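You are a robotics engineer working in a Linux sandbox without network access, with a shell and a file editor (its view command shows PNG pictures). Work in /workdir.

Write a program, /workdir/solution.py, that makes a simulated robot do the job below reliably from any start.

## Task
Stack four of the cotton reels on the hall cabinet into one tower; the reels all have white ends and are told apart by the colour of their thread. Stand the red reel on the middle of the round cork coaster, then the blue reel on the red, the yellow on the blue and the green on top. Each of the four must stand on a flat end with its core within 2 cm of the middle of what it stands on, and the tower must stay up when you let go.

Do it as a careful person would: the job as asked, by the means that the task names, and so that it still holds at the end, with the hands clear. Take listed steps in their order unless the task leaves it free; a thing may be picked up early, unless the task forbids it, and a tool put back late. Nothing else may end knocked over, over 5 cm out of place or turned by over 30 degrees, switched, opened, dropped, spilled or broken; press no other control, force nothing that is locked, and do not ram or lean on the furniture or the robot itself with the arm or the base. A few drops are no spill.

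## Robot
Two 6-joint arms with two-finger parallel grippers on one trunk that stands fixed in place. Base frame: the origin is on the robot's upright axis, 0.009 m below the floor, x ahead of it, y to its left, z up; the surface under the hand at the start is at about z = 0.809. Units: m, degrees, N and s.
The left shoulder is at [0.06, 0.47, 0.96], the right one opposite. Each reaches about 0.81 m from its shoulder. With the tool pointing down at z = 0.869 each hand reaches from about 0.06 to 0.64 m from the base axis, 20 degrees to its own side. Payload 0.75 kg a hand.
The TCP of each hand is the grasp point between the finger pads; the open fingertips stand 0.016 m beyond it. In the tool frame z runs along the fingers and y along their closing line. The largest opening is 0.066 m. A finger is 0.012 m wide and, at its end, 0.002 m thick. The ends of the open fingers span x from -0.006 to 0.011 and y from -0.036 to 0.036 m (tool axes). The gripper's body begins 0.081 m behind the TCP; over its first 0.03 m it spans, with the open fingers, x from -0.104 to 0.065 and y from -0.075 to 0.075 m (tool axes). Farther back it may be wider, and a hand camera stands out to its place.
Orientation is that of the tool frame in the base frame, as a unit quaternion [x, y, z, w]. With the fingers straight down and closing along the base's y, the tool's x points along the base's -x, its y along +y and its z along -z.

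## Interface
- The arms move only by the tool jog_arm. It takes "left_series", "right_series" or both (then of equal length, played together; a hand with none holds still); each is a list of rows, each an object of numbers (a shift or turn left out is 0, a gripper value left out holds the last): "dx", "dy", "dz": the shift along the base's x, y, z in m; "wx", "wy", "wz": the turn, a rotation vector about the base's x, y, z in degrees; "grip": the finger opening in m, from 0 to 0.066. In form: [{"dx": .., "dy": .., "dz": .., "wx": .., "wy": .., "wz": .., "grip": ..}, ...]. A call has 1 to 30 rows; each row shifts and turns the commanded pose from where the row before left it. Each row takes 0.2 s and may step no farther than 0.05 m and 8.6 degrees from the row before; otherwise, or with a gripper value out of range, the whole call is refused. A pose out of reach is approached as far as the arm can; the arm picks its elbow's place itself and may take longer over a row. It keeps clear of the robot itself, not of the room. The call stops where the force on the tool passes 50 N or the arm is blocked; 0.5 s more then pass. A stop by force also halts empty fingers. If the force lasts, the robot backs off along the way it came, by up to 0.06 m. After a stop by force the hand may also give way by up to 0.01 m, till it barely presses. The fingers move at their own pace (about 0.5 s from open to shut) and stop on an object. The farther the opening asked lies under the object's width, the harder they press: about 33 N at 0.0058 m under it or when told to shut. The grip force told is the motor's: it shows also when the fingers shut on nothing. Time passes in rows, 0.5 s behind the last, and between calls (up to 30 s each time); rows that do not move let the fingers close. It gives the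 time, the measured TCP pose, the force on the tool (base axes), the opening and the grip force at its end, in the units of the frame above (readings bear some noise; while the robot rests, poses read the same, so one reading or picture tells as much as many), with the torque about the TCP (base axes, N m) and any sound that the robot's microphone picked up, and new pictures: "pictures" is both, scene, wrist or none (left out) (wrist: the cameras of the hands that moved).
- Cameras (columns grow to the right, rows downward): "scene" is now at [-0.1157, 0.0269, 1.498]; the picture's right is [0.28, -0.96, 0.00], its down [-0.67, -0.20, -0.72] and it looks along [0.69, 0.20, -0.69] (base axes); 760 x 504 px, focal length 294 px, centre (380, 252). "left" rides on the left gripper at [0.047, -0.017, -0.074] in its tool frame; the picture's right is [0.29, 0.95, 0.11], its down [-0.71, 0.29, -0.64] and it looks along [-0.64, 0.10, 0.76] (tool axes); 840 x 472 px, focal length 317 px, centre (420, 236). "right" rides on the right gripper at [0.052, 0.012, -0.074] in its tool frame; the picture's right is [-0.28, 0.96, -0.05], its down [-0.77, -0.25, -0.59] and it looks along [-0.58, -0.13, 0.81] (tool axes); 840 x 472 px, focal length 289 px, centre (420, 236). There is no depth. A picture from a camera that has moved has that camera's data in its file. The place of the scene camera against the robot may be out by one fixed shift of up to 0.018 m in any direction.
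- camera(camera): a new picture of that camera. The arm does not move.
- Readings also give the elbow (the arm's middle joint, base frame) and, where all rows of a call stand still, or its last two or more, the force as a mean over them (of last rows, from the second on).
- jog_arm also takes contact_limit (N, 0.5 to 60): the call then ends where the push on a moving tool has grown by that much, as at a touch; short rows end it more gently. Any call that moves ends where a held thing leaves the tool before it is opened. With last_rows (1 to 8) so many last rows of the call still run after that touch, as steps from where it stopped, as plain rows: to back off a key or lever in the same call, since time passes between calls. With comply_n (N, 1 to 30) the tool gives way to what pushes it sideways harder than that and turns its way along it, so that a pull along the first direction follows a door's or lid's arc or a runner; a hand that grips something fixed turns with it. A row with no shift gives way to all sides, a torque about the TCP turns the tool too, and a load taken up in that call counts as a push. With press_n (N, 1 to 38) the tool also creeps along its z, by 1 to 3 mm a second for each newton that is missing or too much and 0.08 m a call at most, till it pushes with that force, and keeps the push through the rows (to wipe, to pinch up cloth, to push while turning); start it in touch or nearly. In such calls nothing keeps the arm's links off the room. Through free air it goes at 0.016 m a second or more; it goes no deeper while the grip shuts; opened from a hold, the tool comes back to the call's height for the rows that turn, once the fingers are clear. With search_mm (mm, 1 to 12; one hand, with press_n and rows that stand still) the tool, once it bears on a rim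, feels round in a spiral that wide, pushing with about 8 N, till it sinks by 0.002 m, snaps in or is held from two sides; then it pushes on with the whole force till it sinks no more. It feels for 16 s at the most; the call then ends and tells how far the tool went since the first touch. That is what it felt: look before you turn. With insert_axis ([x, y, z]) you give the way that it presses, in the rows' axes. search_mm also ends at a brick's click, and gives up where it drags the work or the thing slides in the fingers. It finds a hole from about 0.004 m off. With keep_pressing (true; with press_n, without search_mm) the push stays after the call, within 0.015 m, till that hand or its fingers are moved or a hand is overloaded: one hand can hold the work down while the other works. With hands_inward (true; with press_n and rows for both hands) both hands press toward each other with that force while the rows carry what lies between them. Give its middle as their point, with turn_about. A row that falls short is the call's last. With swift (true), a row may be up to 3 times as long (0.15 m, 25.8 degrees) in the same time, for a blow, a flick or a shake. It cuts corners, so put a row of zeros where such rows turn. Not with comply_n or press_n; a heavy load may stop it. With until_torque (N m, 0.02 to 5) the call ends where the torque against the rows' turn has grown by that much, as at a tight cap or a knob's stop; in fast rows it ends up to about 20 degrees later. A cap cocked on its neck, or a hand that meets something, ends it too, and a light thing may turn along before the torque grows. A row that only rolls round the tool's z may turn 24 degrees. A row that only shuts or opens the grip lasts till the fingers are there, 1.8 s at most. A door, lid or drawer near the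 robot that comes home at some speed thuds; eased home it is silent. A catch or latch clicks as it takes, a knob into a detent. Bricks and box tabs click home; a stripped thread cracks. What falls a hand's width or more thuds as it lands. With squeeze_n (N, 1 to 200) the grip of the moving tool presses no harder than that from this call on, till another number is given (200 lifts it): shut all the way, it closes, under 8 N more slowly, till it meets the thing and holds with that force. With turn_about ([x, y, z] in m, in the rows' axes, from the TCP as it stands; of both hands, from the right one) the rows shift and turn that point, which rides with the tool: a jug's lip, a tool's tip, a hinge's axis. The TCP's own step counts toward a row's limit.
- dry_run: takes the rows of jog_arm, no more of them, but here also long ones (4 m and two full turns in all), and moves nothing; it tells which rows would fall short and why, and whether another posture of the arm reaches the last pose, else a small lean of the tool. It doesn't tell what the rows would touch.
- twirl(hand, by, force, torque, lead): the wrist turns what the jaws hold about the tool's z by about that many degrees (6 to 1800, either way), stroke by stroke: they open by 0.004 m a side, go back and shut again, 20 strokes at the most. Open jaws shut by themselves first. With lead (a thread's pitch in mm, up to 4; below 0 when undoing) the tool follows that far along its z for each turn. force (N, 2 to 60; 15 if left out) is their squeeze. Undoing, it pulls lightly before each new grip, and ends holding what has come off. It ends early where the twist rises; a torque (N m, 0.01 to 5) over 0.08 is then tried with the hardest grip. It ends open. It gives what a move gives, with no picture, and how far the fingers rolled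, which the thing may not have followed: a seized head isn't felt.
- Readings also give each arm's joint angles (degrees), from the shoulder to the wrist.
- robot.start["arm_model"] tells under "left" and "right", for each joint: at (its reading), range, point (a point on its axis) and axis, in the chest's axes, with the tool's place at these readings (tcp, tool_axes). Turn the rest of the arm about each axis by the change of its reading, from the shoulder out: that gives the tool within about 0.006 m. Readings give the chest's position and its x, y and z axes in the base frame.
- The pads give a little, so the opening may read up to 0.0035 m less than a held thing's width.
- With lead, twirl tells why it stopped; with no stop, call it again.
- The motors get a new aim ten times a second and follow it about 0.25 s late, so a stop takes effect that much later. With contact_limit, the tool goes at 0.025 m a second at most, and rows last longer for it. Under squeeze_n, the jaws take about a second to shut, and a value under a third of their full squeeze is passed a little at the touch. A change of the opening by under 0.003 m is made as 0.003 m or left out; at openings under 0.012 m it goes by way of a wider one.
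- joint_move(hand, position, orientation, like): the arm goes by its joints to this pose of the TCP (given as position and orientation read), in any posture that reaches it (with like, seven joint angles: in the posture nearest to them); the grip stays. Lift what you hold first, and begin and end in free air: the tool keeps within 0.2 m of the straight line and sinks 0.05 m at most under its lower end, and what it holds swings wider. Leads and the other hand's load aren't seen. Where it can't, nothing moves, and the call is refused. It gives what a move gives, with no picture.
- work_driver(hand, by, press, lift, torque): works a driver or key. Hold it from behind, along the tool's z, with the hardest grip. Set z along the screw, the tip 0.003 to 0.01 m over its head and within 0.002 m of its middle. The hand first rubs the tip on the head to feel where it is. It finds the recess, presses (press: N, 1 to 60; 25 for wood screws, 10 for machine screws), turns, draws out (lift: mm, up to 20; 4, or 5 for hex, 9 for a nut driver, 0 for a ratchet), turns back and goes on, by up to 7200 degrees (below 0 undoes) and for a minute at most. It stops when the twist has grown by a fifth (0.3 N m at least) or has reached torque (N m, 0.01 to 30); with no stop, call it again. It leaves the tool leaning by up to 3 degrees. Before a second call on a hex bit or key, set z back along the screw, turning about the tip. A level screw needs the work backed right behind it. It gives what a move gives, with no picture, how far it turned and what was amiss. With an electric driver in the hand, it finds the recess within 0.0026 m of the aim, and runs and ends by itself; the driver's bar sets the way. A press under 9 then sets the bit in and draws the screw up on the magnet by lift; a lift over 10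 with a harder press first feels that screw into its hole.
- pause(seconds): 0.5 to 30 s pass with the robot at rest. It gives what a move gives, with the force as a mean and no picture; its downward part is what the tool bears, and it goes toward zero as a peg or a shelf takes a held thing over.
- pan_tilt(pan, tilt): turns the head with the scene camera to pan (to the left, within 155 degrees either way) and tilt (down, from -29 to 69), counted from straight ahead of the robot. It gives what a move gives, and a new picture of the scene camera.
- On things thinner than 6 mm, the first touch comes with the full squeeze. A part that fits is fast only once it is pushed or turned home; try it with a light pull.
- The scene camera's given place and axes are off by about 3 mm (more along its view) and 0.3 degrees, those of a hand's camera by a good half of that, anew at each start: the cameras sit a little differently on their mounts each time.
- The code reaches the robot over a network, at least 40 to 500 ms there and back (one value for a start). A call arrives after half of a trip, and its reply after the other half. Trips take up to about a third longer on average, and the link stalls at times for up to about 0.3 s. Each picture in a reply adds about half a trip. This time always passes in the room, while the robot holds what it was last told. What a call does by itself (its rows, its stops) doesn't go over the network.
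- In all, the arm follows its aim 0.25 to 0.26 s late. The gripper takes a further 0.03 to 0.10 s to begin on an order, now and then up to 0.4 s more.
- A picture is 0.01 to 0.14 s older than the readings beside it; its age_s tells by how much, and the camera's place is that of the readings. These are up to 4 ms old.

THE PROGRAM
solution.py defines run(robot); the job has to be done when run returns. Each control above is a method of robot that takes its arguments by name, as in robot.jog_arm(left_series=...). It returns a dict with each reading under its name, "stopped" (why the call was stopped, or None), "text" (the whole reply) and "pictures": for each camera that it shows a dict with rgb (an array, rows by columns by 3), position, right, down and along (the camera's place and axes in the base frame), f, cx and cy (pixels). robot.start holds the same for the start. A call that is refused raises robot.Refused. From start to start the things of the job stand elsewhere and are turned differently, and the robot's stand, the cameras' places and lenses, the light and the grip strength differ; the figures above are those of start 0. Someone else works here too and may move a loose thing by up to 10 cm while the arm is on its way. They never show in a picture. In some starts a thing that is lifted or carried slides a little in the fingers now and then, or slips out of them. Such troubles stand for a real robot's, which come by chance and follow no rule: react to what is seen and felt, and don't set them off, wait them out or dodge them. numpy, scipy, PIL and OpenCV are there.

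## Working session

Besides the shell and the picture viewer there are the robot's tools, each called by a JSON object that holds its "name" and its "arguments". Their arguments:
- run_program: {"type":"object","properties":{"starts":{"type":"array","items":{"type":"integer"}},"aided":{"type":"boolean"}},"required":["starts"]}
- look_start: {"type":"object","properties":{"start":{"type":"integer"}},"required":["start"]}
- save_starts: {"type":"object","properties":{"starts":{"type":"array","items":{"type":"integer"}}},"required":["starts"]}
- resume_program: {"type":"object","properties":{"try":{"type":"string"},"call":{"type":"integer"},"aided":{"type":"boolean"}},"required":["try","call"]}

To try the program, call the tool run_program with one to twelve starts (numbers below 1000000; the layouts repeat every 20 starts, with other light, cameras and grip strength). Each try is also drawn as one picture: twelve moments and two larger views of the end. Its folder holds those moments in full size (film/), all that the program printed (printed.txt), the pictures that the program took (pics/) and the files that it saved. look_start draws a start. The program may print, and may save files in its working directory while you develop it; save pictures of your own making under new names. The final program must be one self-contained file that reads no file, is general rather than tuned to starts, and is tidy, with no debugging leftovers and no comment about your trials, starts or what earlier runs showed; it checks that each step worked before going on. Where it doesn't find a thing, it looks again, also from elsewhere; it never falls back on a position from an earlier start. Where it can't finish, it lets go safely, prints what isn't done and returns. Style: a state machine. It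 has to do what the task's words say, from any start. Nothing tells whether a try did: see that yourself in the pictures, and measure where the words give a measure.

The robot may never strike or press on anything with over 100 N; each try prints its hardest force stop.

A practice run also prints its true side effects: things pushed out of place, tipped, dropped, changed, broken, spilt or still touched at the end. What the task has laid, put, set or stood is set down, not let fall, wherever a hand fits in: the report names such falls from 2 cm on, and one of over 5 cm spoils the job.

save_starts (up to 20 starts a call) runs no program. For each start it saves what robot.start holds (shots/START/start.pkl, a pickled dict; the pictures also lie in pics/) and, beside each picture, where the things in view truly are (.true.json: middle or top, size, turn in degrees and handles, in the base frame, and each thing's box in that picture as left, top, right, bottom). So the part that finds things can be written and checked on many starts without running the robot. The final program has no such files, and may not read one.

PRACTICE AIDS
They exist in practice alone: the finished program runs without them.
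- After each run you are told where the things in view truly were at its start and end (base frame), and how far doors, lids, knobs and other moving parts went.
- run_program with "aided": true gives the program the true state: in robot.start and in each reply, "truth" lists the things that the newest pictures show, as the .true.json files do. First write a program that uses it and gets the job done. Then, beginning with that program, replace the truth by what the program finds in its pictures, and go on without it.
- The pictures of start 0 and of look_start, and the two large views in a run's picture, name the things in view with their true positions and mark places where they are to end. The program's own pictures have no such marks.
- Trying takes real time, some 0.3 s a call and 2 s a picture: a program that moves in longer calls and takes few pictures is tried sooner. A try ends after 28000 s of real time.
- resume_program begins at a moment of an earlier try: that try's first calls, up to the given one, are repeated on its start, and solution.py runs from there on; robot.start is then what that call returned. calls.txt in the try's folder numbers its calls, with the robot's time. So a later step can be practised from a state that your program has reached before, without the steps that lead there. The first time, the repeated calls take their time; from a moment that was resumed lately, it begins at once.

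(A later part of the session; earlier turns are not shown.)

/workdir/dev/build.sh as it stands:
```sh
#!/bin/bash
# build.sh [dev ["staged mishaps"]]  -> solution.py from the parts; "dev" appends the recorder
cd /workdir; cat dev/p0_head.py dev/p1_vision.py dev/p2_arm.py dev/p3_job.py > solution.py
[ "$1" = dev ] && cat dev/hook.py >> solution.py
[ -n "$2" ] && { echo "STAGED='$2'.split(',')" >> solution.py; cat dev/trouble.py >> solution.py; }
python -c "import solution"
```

{"name": "run_program", "arguments": {"starts": [400,401,402,403,404,405,406,407,408,409]}}

```text
start 400: the program ran to its end; ended at 276 s after 116 calls; force stops 0; side effects: none; picture: runs/021_start400/film.png
truly, at the start (base frame, m): cotton reel middle [0.319, -0.101, 0.824], turned -83.0 degrees; coaster middle [0.417, 0.073, 0.812], turned 86.0 degrees; cotton reel middle [0.373, -0.043, 0.824], turned 151.0 degrees; cotton reel middle [0.293, 0.155, 0.824], turned -167.0 degrees; cotton reel middle [0.52, 0.189, 0.824], turned -76.0 degrees; key bowl middle [0.403, -0.278, 0.824], turned 83.0 degrees; cotton reel middle [0.352, 0.298, 0.824], turned 86.0 degrees; meter key middle [0.411, 0.405, 0.818], turned 66.0 degrees; glue stick middle [0.554, 0.382, 0.857], turned 92.0 degrees; top hall cabinet drawer middle [0.361, 0.077, 0.644], slid to 0.0 (shut 0.0, open 0.208)
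truly, at the end (base frame, m): cotton reel middle [0.415, 0.075, 0.83], turned -51.0 degrees; coaster middle [0.417, 0.074, 0.812], turned 86.0 degrees; cotton reel middle [0.419, 0.075, 0.86], turned 163.0 degrees; cotton reel middle [0.417, 0.077, 0.89], turned -180.0 degrees; cotton reel middle [0.419, 0.074, 0.92], turned -78.0 degrees; cotton reel middle [0.352, 0.298, 0.824], turned 86.0 degrees; meter key middle [0.411, 0.405, 0.818], turned 66.0 degrees; key bowl middle [0.403, -0.278, 0.824], turned 83.0 degrees; glue stick middle [0.554, 0.382, 0.857], turned 92.0 degrees
truly, parts that move: top hall cabinet drawer slides from 0 (shut) to 208 (open) mm: 0 at the start, 0 to 0 on the way, 0 at the end; right hall cabinet door turns from 0 (shut) to 108 (open) degrees: 0 at the start, 0 to 0 on the way, 0 at the end; middle hall cabinet drawer slides from 0 (shut) to 208 (open) mm: 0 at the start, 0 to 0 on the way, 0 at the end
The red reel stands, 2 mm from the middle.
The blue reel stands, 3 mm from the middle.
The yellow reel stands, 2 mm from the middle.
The green reel stands, 4 mm from the middle.
Done: the tower stands on the coaster, red, blue, yellow, green.

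start 401: the program ran to its end; ended at 234 s after 109 calls; force stops 0; side effects: none; picture: runs/021_start401/film.png
truly, at the start (base frame, m): cotton reel middle [0.272, -0.057, 0.812], turned -106.0 degrees; coaster middle [0.395, 0.087, 0.8], turned 93.0 degrees; cotton reel middle [0.466, 0.005, 0.812], turned -106.0 degrees; cotton reel middle [0.279, 0.213, 0.812], turned 137.0 degrees; cotton reel middle [0.423, 0.259, 0.812], turned 139.0 degrees; cotton reel middle [0.307, 0.303, 0.812], turned 93.0 degrees; meter key middle [0.352, 0.439, 0.806], turned 71.0 degrees; key bowl middle [0.431, -0.223, 0.812], turned 76.0 degrees; top hall cabinet drawer middle [0.34, 0.085, 0.633], slid to 0.0 (shut 0.0, open 0.208)
truly, at the end (base frame, m): cotton reel middle [0.397, 0.087, 0.818], turned -86.0 degrees; coaster middle [0.396, 0.087, 0.8], turned 93.0 degrees; cotton reel middle [0.399, 0.085, 0.848], turned -106.0 degrees; cotton reel middle [0.396, 0.087, 0.878], turned 78.0 degrees; cotton reel middle [0.395, 0.087, 0.908], turned 104.0 degrees; cotton reel middle [0.307, 0.303, 0.812], turned 93.0 degrees; meter key middle [0.352, 0.439, 0.806], turned 71.0 degrees; key bowl middle [0.431, -0.223, 0.812], turned 76.0 degrees; room thermostat dial middle [0.56, -0.355, 1.327], turned to 60.0 degrees (shut 0.0, open 240.0)
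truly, parts that move: top hall cabinet drawer slides from 0 (shut) to 208 (open) mm: 0 at the start, 0 to 0 on the way, 0 at the end; room thermostat dial turns from 0 (shut) to 240 (open) degrees: 60 at the start, 60 to 60 on the way, 60 at the end; right hall cabinet door turns from 0 (shut) to 108 (open) degrees: 0 at the start, 0 to 0 on the way, 0 at the end; left hall cabinet door turns from 0 (shut) to 108 (open) degrees: 0 at the start, 0 to 0 on the way, 0 at the end
The red reel stands, 3 mm from the middle.
The blue reel stands, 3 mm from the middle.
The yellow reel stands, 4 mm from the middle.
The green reel stands, 0 mm from the middle.
Done: the tower stands on the coaster, red, blue, yellow, green.

start 402: the program ran to its end; ended at 229 s after 107 calls; force stops 0; side effects: none; picture: runs/021_start402/film.png
truly, at the start (base frame, m): cotton reel middle [0.394, -0.134, 0.821], turned -154.0 degrees; coaster middle [0.423, 0.05, 0.809], turned -87.0 degrees; cotton reel middle [0.537, -0.016, 0.821], turned -119.0 degrees; cotton reel middle [0.304, 0.139, 0.821], turned -111.0 degrees; cotton reel middle [0.462, 0.204, 0.821], turned -126.0 degrees; cotton reel middle [0.365, 0.272, 0.821], turned 88.0 degrees; meter key middle [0.4, 0.375, 0.815], turned 96.0 degrees; ball sleeve middle [0.553, 0.388, 0.874], turned 23.0 degrees; key bowl middle [0.455, -0.307, 0.821], turned 131.0 degrees; top hall cabinet drawer middle [0.379, 0.051, 0.642], slid to 0.0 (shut 0.0, open 0.208)
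truly, at the end (base frame, m): cotton reel middle [0.426, 0.05, 0.827], turned -145.0 degrees; coaster middle [0.423, 0.05, 0.809], turned -87.0 degrees; cotton reel middle [0.428, 0.051, 0.857], turned -108.0 degrees; cotton reel middle [0.426, 0.051, 0.887], turned -125.0 degrees; cotton reel middle [0.424, 0.05, 0.917], turned -143.0 degrees; cotton reel middle [0.365, 0.272, 0.821], turned 88.0 degrees; meter key middle [0.4, 0.375, 0.815], turned 96.0 degrees; ball sleeve middle [0.553, 0.388, 0.874], turned 23.0 degrees; key bowl middle [0.455, -0.307, 0.821], turned 131.0 degrees; room thermostat dial middle [0.559, -0.407, 1.336], turned to 60.0 degrees (shut 0.0, open 240.0)
truly, parts that move: top hall cabinet drawer slides from 0 (shut) to 208 (open) mm: 0 at the start, 0 to 0 on the way, 0 at the end; room thermostat dial turns from 0 (shut) to 240 (open) degrees: 60 at the start, 60 to 60 on the way, 60 at the end; right hall cabinet door turns from 0 (shut) to 108 (open) degrees: 0 at the start, 0 to 0 on the way, 0 at the end
The red reel stands, 3 mm from the middle.
The blue reel stands, 3 mm from the middle.
The yellow reel stands, 1 mm from the middle.
The green reel stands, 1 mm from the middle.
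Done: the tower stands on the coaster, red, blue, yellow, green.

start 403: the program ran to its end; ended at 221 s after 112 calls; force stops 0; side effects: none; picture: runs/021_start403/film.png
truly, at the start (base frame, m): cotton reel middle [0.366, -0.099, 0.806], turned -74.0 degrees; coaster middle [0.48, 0.088, 0.794], turned 121.0 degrees; cotton reel middle [0.37, 0.042, 0.806], turned 63.0 degrees; cotton reel middle [0.327, 0.21, 0.806], turned -85.0 degrees; cotton reel middle [0.456, 0.229, 0.806], turned -1.0 degrees; cotton reel middle [0.318, 0.297, 0.806], turned 93.0 degrees; key bowl middle [0.433, -0.272, 0.806], turned 104.0 degrees; meter key middle [0.27, 0.443, 0.8], turned 73.0 degrees; jar lid middle [0.461, 0.531, 0.882], turned 53.0 degrees; preserve jar middle [0.461, 0.531, 0.833], turned 53.0 degrees; top hall cabinet drawer middle [0.351, 0.078, 0.627], slid to 0.0 (shut 0.0, open 0.208)
truly, at the end (base frame, m): cotton reel middle [0.479, 0.085, 0.812], turned -54.0 degrees; coaster middle [0.48, 0.088, 0.794], turned 121.0 degrees; cotton reel middle [0.48, 0.084, 0.842], turned 74.0 degrees; cotton reel middle [0.481, 0.083, 0.872], turned -130.0 degrees; cotton reel middle [0.479, 0.084, 0.902], turned -13.0 degrees; cotton reel middle [0.318, 0.297, 0.806], turned 93.0 degrees; jar lid middle [0.461, 0.531, 0.882], turned 53.0 degrees; key bowl middle [0.433, -0.272, 0.806], turned 104.0 degrees; meter key middle [0.27, 0.443, 0.8], turned 73.0 degrees; preserve jar middle [0.461, 0.531, 0.833], turned 53.0 degrees
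truly, parts that move: top hall cabinet drawer slides from 0 (shut) to 208 (open) mm: 0 at the start, 0 to 0 on the way, 0 at the end; room thermostat dial turns from 0 (shut) to 240 (open) degrees: 60 at the start, 60 to 60 on the way, 60 at the end; right hall cabinet door turns from 0 (shut) to 108 (open) degrees: 0 at the start, 0 to 0 on the way, 0 at the end
The red reel stands, 4 mm from the middle.
The blue reel stands, 2 mm from the middle.
The yellow reel stands, 2 mm from the middle.
The green reel stands, 3 mm from the middle.
Done: the tower stands on the coaster, red, blue, yellow, green.

start 404: the program ran to its end; ended at 262 s after 111 calls; force stops 0; side effects: none; picture: runs/021_start404/film.png
truly, at the start (base frame, m): cotton reel middle [0.328, -0.138, 0.823], turned 12.0 degrees; coaster middle [0.447, 0.031, 0.811], turned -38.0 degrees; cotton reel middle [0.46, -0.084, 0.823], turned 87.0 degrees; cotton reel middle [0.338, 0.148, 0.823], turned 42.0 degrees; cotton reel middle [0.418, 0.191, 0.823], turned -9.0 degrees; key bowl middle [0.382, -0.307, 0.823], turned 63.0 degrees; cotton reel middle [0.327, 0.254, 0.823], turned 87.0 degrees; meter key middle [0.295, 0.337, 0.817], turned 106.0 degrees; jar lid middle [0.512, 0.467, 0.899], turned 11.0 degrees; top hall cabinet drawer middle [0.338, 0.033, 0.643], slid to 0.0 (shut 0.0, open 0.208); preserve jar middle [0.512, 0.467, 0.85], turned 11.0 degrees; first aid cabinet door middle [0.441, 0.178, 1.538], turned to 0.0 degrees (shut 0.0, open 105.0)
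truly, at the end (base frame, m): cotton reel middle [0.446, 0.032, 0.829], turned 26.0 degrees; coaster middle [0.447, 0.031, 0.811], turned -38.0 degrees; cotton reel middle [0.448, 0.032, 0.859], turned 96.0 degrees; cotton reel middle [0.445, 0.03, 0.889], turned 43.0 degrees; cotton reel middle [0.445, 0.032, 0.919], turned -21.0 degrees; cotton reel middle [0.327, 0.254, 0.823], turned 87.0 degrees; meter key middle [0.295, 0.337, 0.817], turned 106.0 degrees; key bowl middle [0.382, -0.307, 0.823], turned 63.0 degrees; jar lid middle [0.512, 0.467, 0.899], turned 11.0 degrees; preserve jar middle [0.512, 0.467, 0.85], turned 11.0 degrees; room thermostat dial middle [0.513, -0.426, 1.338], turned to 60.0 degrees (shut 0.0, open 240.0)
truly, parts that move: top hall cabinet drawer slides from 0 (shut) to 208 (open) mm: 0 at the start, 0 to 0 on the way, 0 at the end; first aid cabinet door turns from 0 (shut) to 105 (open) degrees: 0 at the start, 0 to 0 on the way, 0 at the end; room thermostat dial turns from 0 (shut) to 240 (open) degrees: 60 at the start, 60 to 60 on the way, 60 at the end; right hall cabinet door turns from 0 (shut) to 108 (open) degrees: 0 at the start, 0 to 0 on the way, 0 at the end
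The red reel stands, 1 mm from the middle.
The blue reel stands, 3 mm from the middle.
The yellow reel stands, 3 mm from the middle.
The green reel stands, 1 mm from the middle.
Done: the tower stands on the coaster, red, blue, yellow, green.

start 405: the program ran to its end; ended at 270 s after 110 calls; force stops 0; side effects: none; picture: runs/021_start405/film.png
truly, at the start (base frame, m): cotton reel middle [0.314, -0.131, 0.823], turned -166.0 degrees; coaster middle [0.488, 0.017, 0.811], turned -143.0 degrees; cotton reel middle [0.4, -0.102, 0.823], turned 142.0 degrees; cotton reel middle [0.352, 0.147, 0.823], turned -6.0 degrees; cotton reel middle [0.412, 0.174, 0.823], turned 44.0 degrees; key bowl middle [0.406, -0.255, 0.823], turned 122.0 degrees; cotton reel middle [0.358, 0.239, 0.823], turned 89.0 degrees; top hall cabinet drawer middle [0.376, 0.019, 0.643], slid to 0.0 (shut 0.0, open 0.208); meter key middle [0.428, 0.35, 0.817], turned 123.0 degrees
truly, at the end (base frame, m): cotton reel middle [0.488, 0.016, 0.828], turned -145.0 degrees; coaster middle [0.488, 0.017, 0.81], turned -143.0 degrees; cotton reel middle [0.49, 0.015, 0.858], turned 154.0 degrees; cotton reel middle [0.496, 0.014, 0.888], turned -35.0 degrees; cotton reel middle [0.492, 0.01, 0.918], turned 66.0 degrees; cotton reel middle [0.358, 0.239, 0.823], turned 89.0 degrees; meter key middle [0.428, 0.35, 0.817], turned 123.0 degrees; key bowl middle [0.406, -0.255, 0.823], turned 122.0 degrees; glue stick middle [0.5, 0.441, 0.856], turned -124.0 degrees; room thermostat dial middle [0.563, -0.436, 1.338], turned to 60.0 degrees (shut 0.0, open 240.0)
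truly, parts that move: top hall cabinet drawer slides from 0 (shut) to 208 (open) mm: 0 at the start, 0 to 0 on the way, 0 at the end; room thermostat dial turns from 0 (shut) to 240 (open) degrees: 60 at the start, 60 to 60 on the way, 60 at the end; right hall cabinet door turns from 0 (shut) to 108 (open) degrees: 0 at the start, 0 to 0 on the way, 0 at the end; middle hall cabinet drawer slides from 0 (shut) to 208 (open) mm: 0 at the start, 0 to 0 on the way, 0 at the end
The red reel stands, 1 mm from the middle.
The blue reel stands, 3 mm from the middle.
The yellow reel stands, 4 mm from the middle.
The green reel stands, 5 mm from the middle.
Done: the tower stands on the coaster, red, blue, yellow, green.

start 406: the program ran to its end; ended at 232 s after 116 calls; force stops 0; side effects: none; picture: runs/021_start406/film.png
truly, at the start (base frame, m): cotton reel middle [0.368, -0.173, 0.818], turned -137.0 degrees; coaster middle [0.411, 0.0, 0.806], turned -88.0 degrees; cotton reel middle [0.433, -0.12, 0.818], turned -135.0 degrees; cotton reel middle [0.252, 0.059, 0.818], turned 129.0 degrees; cotton reel middle [0.447, 0.164, 0.818], turned -153.0 degrees; cotton reel middle [0.307, 0.225, 0.818], turned 89.0 degrees; meter key middle [0.329, 0.373, 0.812], turned 142.0 degrees; key bowl middle [0.363, -0.295, 0.818], turned 86.0 degrees; top hall cabinet drawer middle [0.327, 0.005, 0.638], slid to 0.0 (shut 0.0, open 0.208)
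truly, at the end (base frame, m): cotton reel middle [0.414, 0.001, 0.824], turned -173.0 degrees; coaster middle [0.411, 0.0, 0.806], turned -88.0 degrees; cotton reel middle [0.417, 0.002, 0.854], turned -128.0 degrees; cotton reel middle [0.416, 0.002, 0.884], turned 112.0 degrees; cotton reel middle [0.415, 0.005, 0.914], turned -169.0 degrees; meter key middle [0.329, 0.373, 0.812], turned 142.0 degrees; cotton reel middle [0.307, 0.225, 0.818], turned 89.0 degrees; key bowl middle [0.363, -0.295, 0.818], turned 86.0 degrees; room thermostat dial middle [0.519, -0.447, 1.333], turned to 60.0 degrees (shut 0.0, open 240.0)
truly, parts that move: top hall cabinet drawer slides from 0 (shut) to 208 (open) mm: 0 at the start, 0 to 0 on the way, 0 at the end; room thermostat dial turns from 0 (shut) to 240 (open) degrees: 60 at the start, 60 to 60 on the way, 60 at the end; right hall cabinet door turns from 0 (shut) to 108 (open) degrees: 0 at the start, 0 to 0 on the way, 0 at the end
The red reel stands, 4 mm from the middle.
The blue reel stands, 3 mm from the middle.
The yellow reel stands, 1 mm from the middle.
The green reel stands, 4 mm from the middle.
Done: the tower stands on the coaster, red, blue, yellow, green.

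start 407: the program ran to its end; ended at 229 s after 115 calls; force stops 0; side effects: none; picture: runs/021_start407/film.png
truly, at the start (base frame, m): cotton reel middle [0.384, -0.11, 0.817], turned -85.0 degrees; coaster middle [0.476, 0.043, 0.805], turned -39.0 degrees; cotton reel middle [0.514, -0.062, 0.817], turned 87.0 degrees; cotton reel middle [0.353, 0.095, 0.817], turned 96.0 degrees; cotton reel middle [0.533, 0.172, 0.817], turned 36.0 degrees; cotton reel middle [0.37, 0.263, 0.817], turned 90.0 degrees; key bowl middle [0.412, -0.262, 0.817], turned 76.0 degrees; meter key middle [0.333, 0.408, 0.811], turned 110.0 degrees; paperback middle [0.534, 0.445, 0.882], turned 55.0 degrees; top hall cabinet drawer middle [0.392, 0.043, 0.638], slid to 0.0 (shut 0.0, open 0.208)
truly, at the end (base frame, m): cotton reel middle [0.478, 0.042, 0.823], turned -70.0 degrees; coaster middle [0.476, 0.043, 0.805], turned -39.0 degrees; cotton reel middle [0.48, 0.043, 0.853], turned 96.0 degrees; cotton reel middle [0.481, 0.041, 0.883], turned 103.0 degrees; cotton reel middle [0.482, 0.042, 0.913], turned 23.0 degrees; cotton reel middle [0.37, 0.263, 0.817], turned 90.0 degrees; meter key middle [0.333, 0.408, 0.811], turned 110.0 degrees; paperback middle [0.534, 0.445, 0.882], turned 55.0 degrees; key bowl middle [0.412, -0.262, 0.817], turned 76.0 degrees; room thermostat dial middle [0.589, -0.407, 1.332], turned to 60.0 degrees (shut 0.0, open 240.0)
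truly, parts that move: top hall cabinet drawer slides from 0 (shut) to 208 (open) mm: 0 at the start, 0 to 0 on the way, 0 at the end; room thermostat dial turns from 0 (shut) to 240 (open) degrees: 60 at the start, 60 to 60 on the way, 60 at the end; right hall cabinet door turns from 0 (shut) to 108 (open) degrees: 0 at the start, 0 to 0 on the way, 0 at the end; middle hall cabinet drawer slides from 0 (shut) to 208 (open) mm: 0 at the start, 0 to 0 on the way, 0 at the end
The red reel stands, 2 mm from the middle.
The blue reel stands, 3 mm from the middle.
The yellow reel stands, 3 mm from the middle.
The green reel stands, 2 mm from the middle.
Done: the tower stands on the coaster, red, blue, yellow, green.

start 408: the program ran to its end; ended at 256 s after 112 calls; force stops 0; side effects: none; picture: runs/021_start408/film.png
truly, at the start (base frame, m): cotton reel middle [0.262, -0.085, 0.824], turned -177.0 degrees; coaster middle [0.471, 0.039, 0.811], turned -37.0 degrees; cotton reel middle [0.369, -0.08, 0.824], turned 128.0 degrees; cotton reel middle [0.366, 0.192, 0.824], turned 80.0 degrees; cotton reel middle [0.468, 0.215, 0.824], turned -124.0 degrees; key bowl middle [0.399, -0.287, 0.823], turned 68.0 degrees; cotton reel middle [0.35, 0.283, 0.824], turned 84.0 degrees; meter key middle [0.307, 0.357, 0.817], turned 81.0 degrees; top hall cabinet drawer middle [0.351, 0.062, 0.644], slid to 0.0 (shut 0.0, open 0.208)
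truly, at the end (base frame, m): cotton reel middle [0.472, 0.038, 0.829], turned -153.0 degrees; coaster middle [0.472, 0.038, 0.811], turned -37.0 degrees; cotton reel middle [0.47, 0.038, 0.859], turned 143.0 degrees; cotton reel middle [0.472, 0.038, 0.889], turned 107.0 degrees; cotton reel middle [0.472, 0.035, 0.919], turned -138.0 degrees; cotton reel middle [0.35, 0.283, 0.824], turned 84.0 degrees; meter key middle [0.307, 0.357, 0.817], turned 81.0 degrees; key bowl middle [0.399, -0.287, 0.823], turned 68.0 degrees; room thermostat dial middle [0.503, -0.406, 1.338], turned to 60.0 degrees (shut 0.0, open 240.0)
truly, parts that move: top hall cabinet drawer slides from 0 (shut) to 208 (open) mm: 0 at the start, 0 to 0 on the way, 0 at the end; room thermostat dial turns from 0 (shut) to 240 (open) degrees: 60 at the start, 60 to 60 on the way, 60 at the end; right hall cabinet door turns from 0 (shut) to 108 (open) degrees: 0 at the start, 0 to 0 on the way, 0 at the end
The red reel stands, 1 mm from the middle.
The blue reel stands, 1 mm from the middle.
The yellow reel stands, 4 mm from the middle.
The green reel stands, 3 mm from the middle.
Done: the tower stands on the coaster, red, blue, yellow, green.

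start 409: the program ran to its end; ended at 235 s after 113 calls; force stops 0; side effects: none; picture: runs/021_start409/film.png
truly, at the start (base frame, m): cotton reel middle [0.342, -0.1, 0.811], turned 114.0 degrees; coaster middle [0.452, 0.074, 0.799], turned 98.0 degrees; cotton reel middle [0.486, -0.066, 0.811], turned 179.0 degrees; cotton reel middle [0.322, 0.205, 0.811], turned 58.0 degrees; cotton reel middle [0.508, 0.228, 0.811], turned -125.0 degrees; cotton reel middle [0.305, 0.295, 0.811], turned 91.0 degrees; key bowl middle [0.403, -0.275, 0.811], turned 85.0 degrees; meter key middle [0.297, 0.361, 0.805], turned 85.0 degrees; jar lid middle [0.455, 0.512, 0.887], turned 177.0 degrees; top hall cabinet drawer middle [0.331, 0.075, 0.631], slid to 0.0 (shut 0.0, open 0.208); preserve jar middle [0.455, 0.512, 0.838], turned 177.0 degrees
truly, at the end (base frame, m): cotton reel middle [0.453, 0.074, 0.817], turned 132.0 degrees; coaster middle [0.452, 0.074, 0.799], turned 98.0 degrees; cotton reel middle [0.454, 0.072, 0.847], turned -174.0 degrees; cotton reel middle [0.452, 0.076, 0.877], turned 12.0 degrees; cotton reel middle [0.451, 0.078, 0.907], turned -173.0 degrees; cotton reel middle [0.305, 0.295, 0.811], turned 91.0 degrees; meter key middle [0.297, 0.361, 0.805], turned 85.0 degrees; key bowl middle [0.403, -0.275, 0.811], turned 85.0 degrees; jar lid middle [0.455, 0.512, 0.887], turned 177.0 degrees; preserve jar middle [0.455, 0.512, 0.838], turned 177.0 degrees; room thermostat dial middle [0.537, -0.371, 1.326], turned to 60.0 degrees (shut 0.0, open 240.0)
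truly, parts that move: top hall cabinet drawer slides from 0 (shut) to 208 (open) mm: 0 at the start, 0 to 0 on the way, 0 at the end; room thermostat dial turns from 0 (shut) to 240 (open) degrees: 60 at the start, 60 to 60 on the way, 60 at the end; right hall cabinet door turns from 0 (shut) to 108 (open) degrees: 0 at the start, 0 to 0 on the way, 0 at the end
The red reel stands, 1 mm from the middle.
The blue reel stands, 3 mm from the middle.
The yellow reel stands, 4 mm from the middle.
The green reel stands, 2 mm from the middle.
Done: the tower stands on the coaster, red, blue, yellow, green.
```

```bash
cat /tmp/tp.txt
```

```text
0 r p30 -30(0.4) +0(0.0) | l p30 +0(0.0) +0(0.3) | r p35 +0(0.3) +0(0.5) | l p30 -30(0.5) +0(0.3) 7s
1 l p30 +0(0.0) +0(0.0) | r p30 +0(0.0) +0(0.3) | l p30 +60(1.5) +0(0.3) | l p25 +15(0.3) +0(0.3) 7s
2 r p25 +0(0.0) +0(0.0) | r p35 +0(0.7) +0(0.5) | r p30 +0(0.1) +0(0.3) | l p25 +15(0.2) +0(0.3) 6s
3 l p30 +0(0.0) +0(0.0) | l p30 +0(0.0) +0(0.3) | l p25 +45(1.2) +0(0.3) | l p25 +0(0.0) +0(0.3) 4s
4 r p25 -15(0.2) +0(0.0) | r p30 +0(0.0) +0(0.3) | l p25 -15(0.3) +0(0.3) | l p25 +0(0.4) +0(0.3) 6s
5 l p30 +0(0.1) +0(0.0) | l p35 +0(0.3) +0(0.5) | l p30 +30(0.6) +0(0.3) | l p25 -15(0.6) +0(0.9) 6s
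6 r p20 +45(5.0) +0(0.3) | r p30 +0(0.2) +0(0.3) | r p30 +0(0.0) +0(0.3) | l p25 +0(0.0) +0(0.3) 6s
7 l p30 +0(0.3) +0(0.0) | r p35 +0(0.3) +0(0.5) | l p25 +0(0.0) +0(0.3) | l p30 +0(0.0) +0(0.3) 7s
8 l p30 +0(0.0) +0(0.0) | l p30 +0(0.0) +0(0.3) | l p30 +45(0.9) +0(0.3) | l p25 +0(0.1) +0(0.3) 5s
9 l p30 +0(0.0) +0(0.0) | r p35 +0(0.3) +0(0.6) | l p25 -45(1.4) +0(0.3) | l p40 +30(3.3) +0(0.9) 6s
10 l p30 +0(0.0) +0(0.0) | l p35 +45(1.1) -15(0.7) | l p25 -30(0.4) +0(0.3) | l p25 +0(0.0) +0(0.3) 5s
11 l p40 +15(1.0) +0(0.7) | l p40 +0(0.7) +0(0.9) | r p35 +0(0.3) +0(1.0) | r p40 +0(1.6) +0(1.0) 5s
12 l p30 +0(0.2) +0(0.0) | r p25 +30(0.9) +0(0.3) | l p30 +45(0.8) +0(0.3) | l p25 +0(0.5) +0(0.3) 6s
13 l p30 +0(0.0) +0(0.0) | l p35 -15n(3.5) +0(0.5) | l p25 +0(0.0) +0(0.3) | l p25 +0(0.1) +0(0.3) 7s
14 l p30 +0(0.0) +0(0.0) | r p35 +0(0.3) +0(1.0) | l p30 -30(0.4) +0(0.3) | l p30 +15(0.2) +0(0.8) 6s
15 l p30 +0(0.0) -15(0.1) | l p30 +0(0.0) -15(0.3) | l p30 +30(0.7) +0(0.5) | l p30 +15(3.6) +0(1.0) 4s
16 l p35 +0(0.3) +0(0.3) | r p35 +15(1.4) +0(0.5) | l p30 +0(0.0) +0(0.3) | l p25 -30(0.9) +0(0.3) 5s
17 l p30 +0(0.0) +0(0.0) | r p30 +0(0.0) +0(0.3) | l p30 +45(0.8) +0(0.3) | l p25 +0(0.5) +0(0.3) 4s
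18 r p25 -15(0.1) +0(0.0) | r p30 +0(0.0) +0(0.3) | r p30 +0(0.0) +0(0.3) | l p30 +0(0.0) +0(0.3) 3s
19 l p35 +15(0.3) +0(0.5) | l p35 +0(0.3) +0(0.5) | r p35 +0(0.3) +0(0.5) | l p35 -45(1.6) +0(0.5) 5s
```

View /workdir/runs/021_start405/film.png

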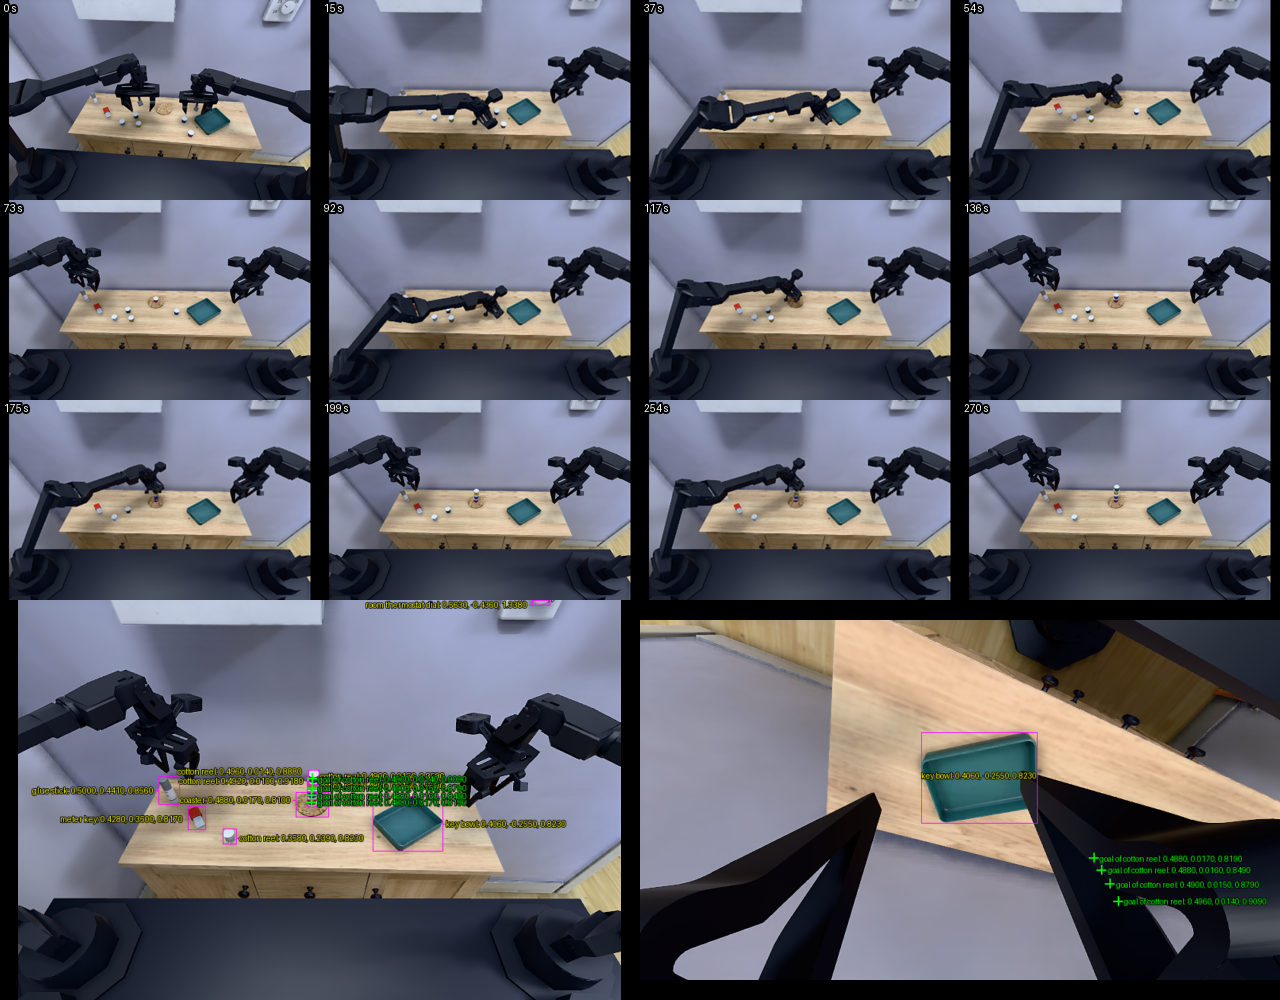

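```bash
cd /workdir && grep -v "^$" runs/021_start405/trace.txt | sed -n '/plan: SIGHT yellow/,$p' | cut -c1-170; cat dev/lib.py dev/moves.py; grep -c "OUT OF REACH" runs/021*/trace.txt
```

```text
#56 plan: SIGHT yellow left pitch 25 swivel 30 open 0.066 cost 0.7 tower True stand True
#58 sight: GRASP yellow [357.8 155.6 818.0] s0.77 lean 0.0 offset [4.1 -2.5 3.0] tilt 3.2
#59 see_standing: tool [-2.1 -0.6 60.2] s0.84 lean 0.0 lead -8
#60 see_standing: tool [3.6 0.4 34.5] s0.91 lean 0.5 lead -7
#61 see_standing: tool [5.2 0.2 19.2] s0.91 lean 0.8 lead -8
#62 see_standing: tool [4.8 0.0 10.3] s0.90 lean 0.7 lead -8
#63 grasp: LIFT
#64 see_held: tool [6.7 2.2 9.7] s0.73 lean 1.2 w 0.0256 lead 10
#67 see_held: tool [7.0 2.7 9.7] s0.59 lean 3.9 w 0.0256 lead -7
#67 seek_rest: True [-5.3 3.9 -1.2]
#67 carry: STACK pitch 27 swivel 0 open 0.066 cost 0.5 rest-goal [-5.3 3.9 -1.2]
#68 see_held: tool [6.8 2.3 9.7] s0.64 lean 0.3 w 0.0256 lead -3
#68 see_rest: True miss [2.9 -2.3 -18.3]
#69 see_held: tool [6.8 2.3 9.7] s0.62 lean 0.2 w 0.0256 lead -3
#69 see_rest: True miss [1.8 -1.2 -8.1]
#70 see_held: tool [6.8 2.3 9.7] s0.61 lean 0.6 w 0.0256 lead -2
#70 see_rest: True miss [0.1 -0.8 -4.0]
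#73 touch_down: lead -6.6
#74 see_held: tool [6.9 2.8 9.7] s0.60 lean 1.0 w 0.0256 lead -7
#74 see_rest: True miss [-1.9 1.4 -1.4]
#74 stack: RELEASE
#77 release: CHECK
#78 see_rest: True miss [-3.4 2.2 0.0]
#78 >> The yellow reel stands, 4 mm from the middle.
#82 draw_map: coaster [489.7 24.9 806.0] tower [0.76, 0.68, 0.85] green [414.6 185.4 815.0] s0.69 lean 0.0
#82 plan: SIGHT green left pitch 30 swivel -30 open 0.066 cost 1.3 tower True stand True
#84 sight: PLAN green [407.2 175.8 815.3] s0.59 lean 0.0 offset [-7.3 -9.6 0.3] tilt 2.1
#84 plan: SIGHT green left pitch 30 swivel -30 open 0.066 cost 1.3 tower True stand True
#85 sight: GRASP green [409.3 175.7 816.0] s0.59 lean 0.0 offset [-5.3 -9.7 1.0] tilt 1.5
#86 see_standing: tool [6.7 4.7 69.4] s0.58 lean 0.0 lead -7
#87 see_standing: tool [4.4 1.8 34.6] s0.75 lean 0.6 lead -7
#88 see_standing: tool [4.6 1.3 17.9] s0.79 lean 0.9 lead -7
#89 see_standing: tool [6.5 -0.2 8.8] s0.80 lean 1.5 lead -7
#90 grasp: LIFT
#91 see_held: tool [7.8 2.4 9.1] s0.65 lean 0.4 w 0.0256 lead 11
#94 see_held: tool [8.2 2.3 9.3] s0.54 lean 0.9 w 0.0256 lead -8
#94 seek_rest: True [3.6 8.2 -3.6]
#94 carry: STACK pitch 31 swivel 0 open 0.066 cost 0.5 rest-goal [3.6 8.2 -3.6]
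#95 see_held: tool [8.1 2.3 9.2] s0.58 lean 0.8 w 0.0256 lead -2
#95 see_rest: True miss [5.8 -0.2 -16.1]
#96 see_held: tool [8.2 2.3 9.3] s0.58 lean 1.3 w 0.0256 lead -2
#96 see_rest: True miss [0.7 -1.6 -6.9]
#97 see_held: tool [7.8 2.4 9.1] s0.57 lean 1.4 w 0.0256 lead -2
#97 see_rest: True miss [0.6 -1.1 -4.9]
#98 see_held: tool [8.0 2.3 9.2] s0.58 lean 1.2 w 0.0256 lead -3
#98 see_rest: True miss [-1.3 0.9 -4.7]
#101 touch_down: lead -6.7
#102 see_held: tool [8.0 2.2 9.2] s0.60 lean 1.0 w 0.0256 lead -7
#102 see_rest: True miss [-0.1 3.7 -0.8]
#102 stack: RELEASE
#105 release: CHECK
#106 see_rest: True miss [2.8 4.6 0.0]
#106 >> The green reel stands, 5 mm from the middle.
#110 draw_map: coaster [489.7 25.6 806.0] tower [0.75, 0.69, 0.72, 0.64] 
#110 >> Done: the tower stands on the coaster, red, blue, yellow, green.
import sys,pickle,numpy as np,cv2
sys.path.insert(0,'/workdir')
src=''.join(open(f'/workdir/dev/{p}.py').read() for p in('p0_head','p1_vision','p2_arm','p3_job'))
exec(compile(src,'/workdir/dev/_all.py','exec'))
open('/workdir/dev/_all.py','w').write(src)
np.set_printoptions(precision=4,suppress=True,linewidth=170)
def load(run): return pickle.load(open(f'/workdir/runs/{run}/log.pkl','rb'))
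def pic(LOG,i,cam=None):
    P=LOG[i][2]['pictures']; cam=cam or list(P)[0]
    p=dict(P[cam]); p['rgb']=cv2.imdecode(p['rgb'],1); return p
def evview(LOG,e):
    i=e['call']
    while not LOG[i][2]['pictures']: i-=1
    cam=list(LOG[i][2]['pictures'])[0]
    v=View(pic(LOG,i),far=cam=='scene'); v.place=e['place'];v.axes=e['axes'];return v
def R(d): return Reel(**d) if isinstance(d,dict) else d
def draw(im,v,r,col,k=1,o=(0,0)):
    px,_=outline(v,r.centre[None],r.axis[None])
    for p in px[0]: cv2.circle(im,tuple(np.round((p+.5-o)*k).astype(int)),2,col,-1)
def save(n,im): cv2.imwrite(f'/tmp/{n}.png',np.ascontiguousarray(im[...,::-1]))
def show(run,c,size=150,k=2,fns=('fit_reel','search_reel'),full=False):
    LOG,EV=load(run) if isinstance(run,str) else run
    es=[e for e in EV if e['call']==c and e['by']!='search_reel'];v=evview(LOG,es[0]);im=pic(LOG,c)['rgb']
    rs=[R(e['r']) for e in es if e['fn'] in fns and e['r']]
    if full: o=np.zeros(2,int);k=1;im=im.copy()
    else:
        o=np.clip(np.mean([v.project(r.centre) for r in rs],0)-size/2,0,[840-size,472-size]).astype(int)
        im=cv2.resize(im[o[1]:o[1]+size,o[0]:o[0]+size],None,fx=k,fy=k,interpolation=cv2.INTER_CUBIC)
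        im=(255*(im/255.)**.65).astype(np.uint8)
    for e in es:
        v.place,v.axes=e['place'],e['axes']
        if e['fn']=='find_coaster':
            p=e['r'] if e['r'] is not None else e['a'][0].mean(0)
            for q in v.project(p+COASTER_RADIUS*RING): cv2.circle(im,tuple(np.round((q+.5-o)*k).astype(int)),1,(0,255,0) if e['r'] is not None else (255,0,0),-1)
        elif e['r']:
            r=R(e['r'])
            for q in outline(v,r.centre[None],r.axis[None])[0][0]: cv2.circle(im,tuple(np.round((q+.5-o)*k).astype(int)),1,(255,0,255),-1)
    return im
import glob,os
def runs(pat='*'): return sorted(os.path.basename(os.path.dirname(f)) for f in glob.glob(f'/workdir/runs/{pat}/trace.txt'))
def true(LOG,c,p,name='cotton reel',within=.03):
    T=[t for t in LOG[c][2].get('truth') or [] if t['name']==name]
    if not T: return None
    t=min(T,key=lambda t:norm(np.array(t['centre'])-p))
    return t if norm(np.array(t['centre'])-p)<within else None
def side(LOG,c): return 'left' if 'left_series' in LOG[c][1] else 'right'
def tcp(LOG,c):
    s=side(LOG,c);o=LOG[c][2];return np.array(o[s+'_position']),Rotation.from_quat(o[s+'_orientation']).as_matrix()
def sview(s):
    p=dict(s['pic']);p['rgb']=cv2.imdecode(p['rgb'],1);v=View(p);v.place,v.axes=s['place'],s['axes'];return v
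def dataset(*kinds): return [s for s in pickle.load(open('/workdir/dev/set.pkl','rb')) if s['kind'] in kinds]
import sys;sys.path.insert(0,'/workdir/dev')
from lib import *
for a in sys.argv[1:]:
    run,c0,c1=a.split(':');LOG,EV=load(run);print(run);p0=tcp(LOG,int(c0))[0]
    for c in range(int(c0),int(c1)+1):
        n,k,o=LOG[c]
        if n!='jog_arm': continue
        s=side(LOG,c);rows=k[s+'_series'];d=[sum(r.get(q,0) for r in rows) for q in('dx','dy','dz')]
        f=lambda v:' '.join('%6.1f'%x for x in v)
        print(c,'cmd',f(1e3*np.array(d)),'| pos',f(1e3*(tcp(LOG,c)[0]-p0)),'| F',f(o[s+'_ft_force']),'w',o[s+'_gripper_width'])
runs/021_start400/trace.txt:0
runs/021_start401/trace.txt:0
runs/021_start402/trace.txt:0
runs/021_start403/trace.txt:0
runs/021_start404/trace.txt:0
runs/021_start405/trace.txt:0
runs/021_start406/trace.txt:0
runs/021_start407/trace.txt:0
runs/021_start408/trace.txt:0
runs/021_start409/trace.txt:0
```

```bash
cd /workdir && mkdir -p dev/bak3 && cp dev/p?_*.py dev/bak3/ && dev/build.sh dev "lay red,fall blue,goal yellow,slide green"
```

```text
(no output)
```

{"name": "run_program", "arguments": {"starts": [302,307,310,314,319], "aided": true}}

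```text
start 302: the program ran to its end; ended at 380 s after 153 calls; force stops 0; side effects: none; picture: runs/022_start302/film.png
truly, at the start (base frame, m): cotton reel middle [0.394, -0.134, 0.821], turned -154.0 degrees; coaster middle [0.423, 0.05, 0.809], turned -87.0 degrees; cotton reel middle [0.537, -0.016, 0.821], turned -119.0 degrees; cotton reel middle [0.304, 0.139, 0.821], turned -111.0 degrees; cotton reel middle [0.462, 0.204, 0.821], turned -126.0 degrees; cotton reel middle [0.365, 0.272, 0.821], turned 88.0 degrees; meter key middle [0.4, 0.375, 0.815], turned 96.0 degrees; ball sleeve middle [0.553, 0.388, 0.874], turned 23.0 degrees; top hall cabinet drawer middle [0.379, 0.051, 0.642], slid to 0.0 (shut 0.0, open 0.208); key bowl middle [0.455, -0.307, 0.821], turned 131.0 degrees
truly, at the end (base frame, m): cotton reel middle [0.422, 0.05, 0.827], turned -124.0 degrees; coaster middle [0.424, 0.05, 0.809], turned -87.0 degrees; cotton reel middle [0.421, 0.049, 0.857], turned -107.0 degrees; cotton reel middle [0.42, 0.048, 0.887], turned -77.0 degrees; cotton reel middle [0.416, 0.05, 0.917], turned -143.0 degrees; cotton reel middle [0.365, 0.272, 0.821], turned 88.0 degrees; meter key middle [0.4, 0.375, 0.815], turned 96.0 degrees; ball sleeve middle [0.553, 0.388, 0.874], turned 23.0 degrees; key bowl middle [0.455, -0.307, 0.821], turned 131.0 degrees; room thermostat dial middle [0.559, -0.407, 1.336], turned to 60.0 degrees (shut 0.0, open 240.0)
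truly, parts that move: top hall cabinet drawer slides from 0 (shut) to 208 (open) mm: 0 at the start, 0 to 0 on the way, 0 at the end; room thermostat dial turns from 0 (shut) to 240 (open) degrees: 60 at the start, 60 to 60 on the way, 60 at the end; right hall cabinet door turns from 0 (shut) to 108 (open) degrees: 0 at the start, 0 to 0 on the way, 0 at the end
CARRY: staged slip
The red reel stands, 3 mm from the middle.
CARRY: the blue reel is not in the fingers
The blue reel stands, 0 mm from the middle.
The yellow reel stands, 0 mm from the middle.
The green reel stands, 1 mm from the middle.
Done: the tower stands on the coaster, red, blue, yellow, green.

start 307: the program ran to its end; ended at 381 s after 185 calls; force stops 0; side effects: none; picture: runs/022_start307/film.png
truly, at the start (base frame, m): cotton reel middle [0.384, -0.11, 0.817], turned -85.0 degrees; coaster middle [0.476, 0.043, 0.805], turned -39.0 degrees; cotton reel middle [0.514, -0.062, 0.817], turned 87.0 degrees; cotton reel middle [0.352, 0.095, 0.817], turned 96.0 degrees; cotton reel middle [0.533, 0.172, 0.817], turned 36.0 degrees; key bowl middle [0.412, -0.262, 0.817], turned 76.0 degrees; cotton reel middle [0.37, 0.263, 0.817], turned 90.0 degrees; meter key middle [0.333, 0.409, 0.811], turned 110.0 degrees; paperback middle [0.534, 0.446, 0.882], turned 55.0 degrees; top hall cabinet drawer middle [0.392, 0.043, 0.638], slid to 0.0 (shut 0.0, open 0.208)
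truly, at the end (base frame, m): cotton reel middle [0.478, 0.041, 0.823], turned -23.0 degrees; coaster middle [0.476, 0.043, 0.805], turned -39.0 degrees; cotton reel middle [0.48, 0.042, 0.853], turned 97.0 degrees; cotton reel middle [0.479, 0.039, 0.883], turned 84.0 degrees; cotton reel middle [0.478, 0.04, 0.913], turned 21.0 degrees; cotton reel middle [0.37, 0.263, 0.817], turned 90.0 degrees; meter key middle [0.333, 0.409, 0.811], turned 110.0 degrees; key bowl middle [0.412, -0.262, 0.817], turned 76.0 degrees; paperback middle [0.534, 0.446, 0.882], turned 55.0 degrees; room thermostat dial middle [0.589, -0.407, 1.332], turned to 60.0 degrees (shut 0.0, open 240.0)
truly, parts that move: top hall cabinet drawer slides from 0 (shut) to 208 (open) mm: 0 at the start, 0 to 0 on the way, 0 at the end; room thermostat dial turns from 0 (shut) to 240 (open) degrees: 60 at the start, 60 to 60 on the way, 60 at the end; right hall cabinet door turns from 0 (shut) to 108 (open) degrees: 0 at the start, 0 to 0 on the way, 0 at the end
CARRY: staged slip
The red reel stands, 4 mm from the middle.
CARRY: the blue reel is not in the fingers
The blue reel stands, 2 mm from the middle.
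The yellow reel stands, 2 mm from the middle.
The green reel stands, 0 mm from the middle.
Done: the tower stands on the coaster, red, blue, yellow, green.

start 310: the program ran to its end; ended at 446 s after 209 calls; force stops 0; side effects: none; picture: runs/022_start310/film.png
truly, at the start (base frame, m): cotton reel middle [0.337, -0.052, 0.809], turned -118.0 degrees; coaster middle [0.418, 0.1, 0.797], turned 90.0 degrees; cotton reel middle [0.512, 0.063, 0.809], turned 146.0 degrees; cotton reel middle [0.279, 0.124, 0.809], turned -175.0 degrees; cotton reel middle [0.467, 0.23, 0.809], turned 2.0 degrees; cotton reel middle [0.316, 0.317, 0.809], turned 94.0 degrees; key bowl middle [0.455, -0.245, 0.809], turned 107.0 degrees; meter key middle [0.27, 0.422, 0.803], turned 163.0 degrees; top hall cabinet drawer middle [0.352, 0.099, 0.629], slid to 0.0 (shut 0.0, open 0.208)
truly, at the end (base frame, m): cotton reel middle [0.419, 0.097, 0.814], turned -139.0 degrees; coaster middle [0.419, 0.1, 0.796], turned 90.0 degrees; cotton reel middle [0.424, 0.098, 0.844], turned 171.0 degrees; cotton reel middle [0.423, 0.094, 0.874], turned -132.0 degrees; cotton reel middle [0.425, 0.092, 0.904], turned -11.0 degrees; cotton reel middle [0.316, 0.317, 0.809], turned 94.0 degrees; meter key middle [0.27, 0.422, 0.803], turned 163.0 degrees; key bowl middle [0.455, -0.245, 0.809], turned 107.0 degrees; room thermostat dial middle [0.577, -0.338, 1.324], turned to 60.0 degrees (shut 0.0, open 240.0)
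truly, parts that move: top hall cabinet drawer slides from 0 (shut) to 208 (open) mm: 0 at the start, 0 to 0 on the way, 0 at the end; room thermostat dial turns from 0 (shut) to 240 (open) degrees: 60 at the start, 60 to 60 on the way, 60 at the end; right hall cabinet door turns from 0 (shut) to 108 (open) degrees: 0 at the start, 0 to 0 on the way, 0 at the end
CARRY: staged slip
The red reel stands, 4 mm from the middle.
CARRY: the blue reel is not in the fingers
The blue reel stands, 4 mm from the middle.
The yellow reel stands, 3 mm from the middle.
The green reel stands, 3 mm from the middle.
Done: the tower stands on the coaster, red, blue, yellow, green.

start 314: the program ran to its end; ended at 175 s after 59 calls; force stops 0; side effects: cotton reel on the floor; cotton reel was dropped, not set down; picture: runs/022_start314/film.png
truly, at the start (base frame, m): cotton reel middle [0.304, -0.115, 0.823], turned -106.0 degrees; coaster middle [0.521, 0.024, 0.81], turned 159.0 degrees; cotton reel middle [0.511, -0.07, 0.823], turned -165.0 degrees; cotton reel middle [0.299, 0.074, 0.823], turned -70.0 degrees; cotton reel middle [0.403, 0.128, 0.823], turned -60.0 degrees; cotton reel middle [0.362, 0.251, 0.823], turned 88.0 degrees; key bowl middle [0.425, -0.341, 0.822], turned 52.0 degrees; meter key middle [0.401, 0.385, 0.816], turned 162.0 degrees; top hall cabinet drawer middle [0.378, 0.03, 0.643], slid to 0.0 (shut 0.0, open 0.208); room thermostat dial middle [0.562, -0.426, 1.338], turned to 60.0 degrees (shut 0.0, open 240.0)
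truly, at the end (base frame, m): coaster middle [0.521, 0.024, 0.81], turned 159.0 degrees; cotton reel middle [0.511, -0.07, 0.823], turned -165.0 degrees; cotton reel middle [0.299, 0.074, 0.823], turned -70.0 degrees; cotton reel middle [0.403, 0.128, 0.823], turned -60.0 degrees; cotton reel middle [0.362, 0.251, 0.823], turned 88.0 degrees; meter key middle [0.401, 0.385, 0.816], turned 162.0 degrees; key bowl middle [0.425, -0.341, 0.822], turned 52.0 degrees; room thermostat dial middle [0.562, -0.426, 1.338], turned to 60.0 degrees (shut 0.0, open 240.0)
truly, parts that move: top hall cabinet drawer slides from 0 (shut) to 208 (open) mm: 0 at the start, 0 to 0 on the way, -0 at the end; room thermostat dial turns from 0 (shut) to 240 (open) degrees: 60 at the start, 60 to 60 on the way, 60 at the end; right hall cabinet door turns from 0 (shut) to 108 (open) degrees: 0 at the start, 0 to 0 on the way, 0 at the end
CARRY: staged slip
SIGHT: the red reel has moved
SIGHT: the red reel is not where the map has it
Could not find: red
Not done: not stacked are red, blue, yellow, green.

start 319: the program ran to its end; ended at 521 s after 243 calls; force stops 0; side effects: none; picture: runs/022_start319/film.png
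truly, at the start (base frame, m): cotton reel middle [0.309, -0.127, 0.824], turned -100.0 degrees; coaster middle [0.493, 0.021, 0.812], turned 58.0 degrees; cotton reel middle [0.375, -0.055, 0.824], turned -106.0 degrees; cotton reel middle [0.287, 0.098, 0.824], turned -97.0 degrees; cotton reel middle [0.403, 0.18, 0.824], turned 134.0 degrees; cotton reel middle [0.314, 0.25, 0.824], turned 89.0 degrees; key bowl middle [0.426, -0.219, 0.824], turned 120.0 degrees; meter key middle [0.34, 0.416, 0.818], turned 95.0 degrees; jar lid middle [0.501, 0.458, 0.9], turned -144.0 degrees; preserve jar middle [0.501, 0.458, 0.851], turned -144.0 degrees; top hall cabinet drawer middle [0.334, 0.03, 0.645], slid to 0.0 (shut 0.0, open 0.208)
truly, at the end (base frame, m): cotton reel middle [0.495, 0.019, 0.83], turned 54.0 degrees; coaster middle [0.493, 0.021, 0.812], turned 58.0 degrees; cotton reel middle [0.495, 0.019, 0.86], turned 161.0 degrees; cotton reel middle [0.494, 0.022, 0.89], turned -101.0 degrees; cotton reel middle [0.493, 0.021, 0.92], turned 174.0 degrees; cotton reel middle [0.314, 0.25, 0.824], turned 89.0 degrees; jar lid middle [0.501, 0.458, 0.9], turned -144.0 degrees; meter key middle [0.34, 0.416, 0.818], turned 95.0 degrees; preserve jar middle [0.501, 0.458, 0.851], turned -144.0 degrees; key bowl middle [0.426, -0.219, 0.824], turned 120.0 degrees; room thermostat dial middle [0.526, -0.423, 1.339], turned to 60.0 degrees (shut 0.0, open 240.0)
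truly, parts that move: top hall cabinet drawer slides from 0 (shut) to 208 (open) mm: 0 at the start, 0 to 0 on the way, 0 at the end; room thermostat dial turns from 0 (shut) to 240 (open) degrees: 60 at the start, 60 to 60 on the way, 60 at the end; right hall cabinet door turns from 0 (shut) to 108 (open) degrees: 0 at the start, 0 to 0 on the way, 0 at the end
CARRY: staged slip
The red reel stands, 4 mm from the middle.
CARRY: the blue reel is not in the fingers
The blue reel stands, 1 mm from the middle.
The yellow reel stands, 4 mm from the middle.
The green reel stands, 2 mm from the middle.
Done: the tower stands on the coaster, red, blue, yellow, green.
```

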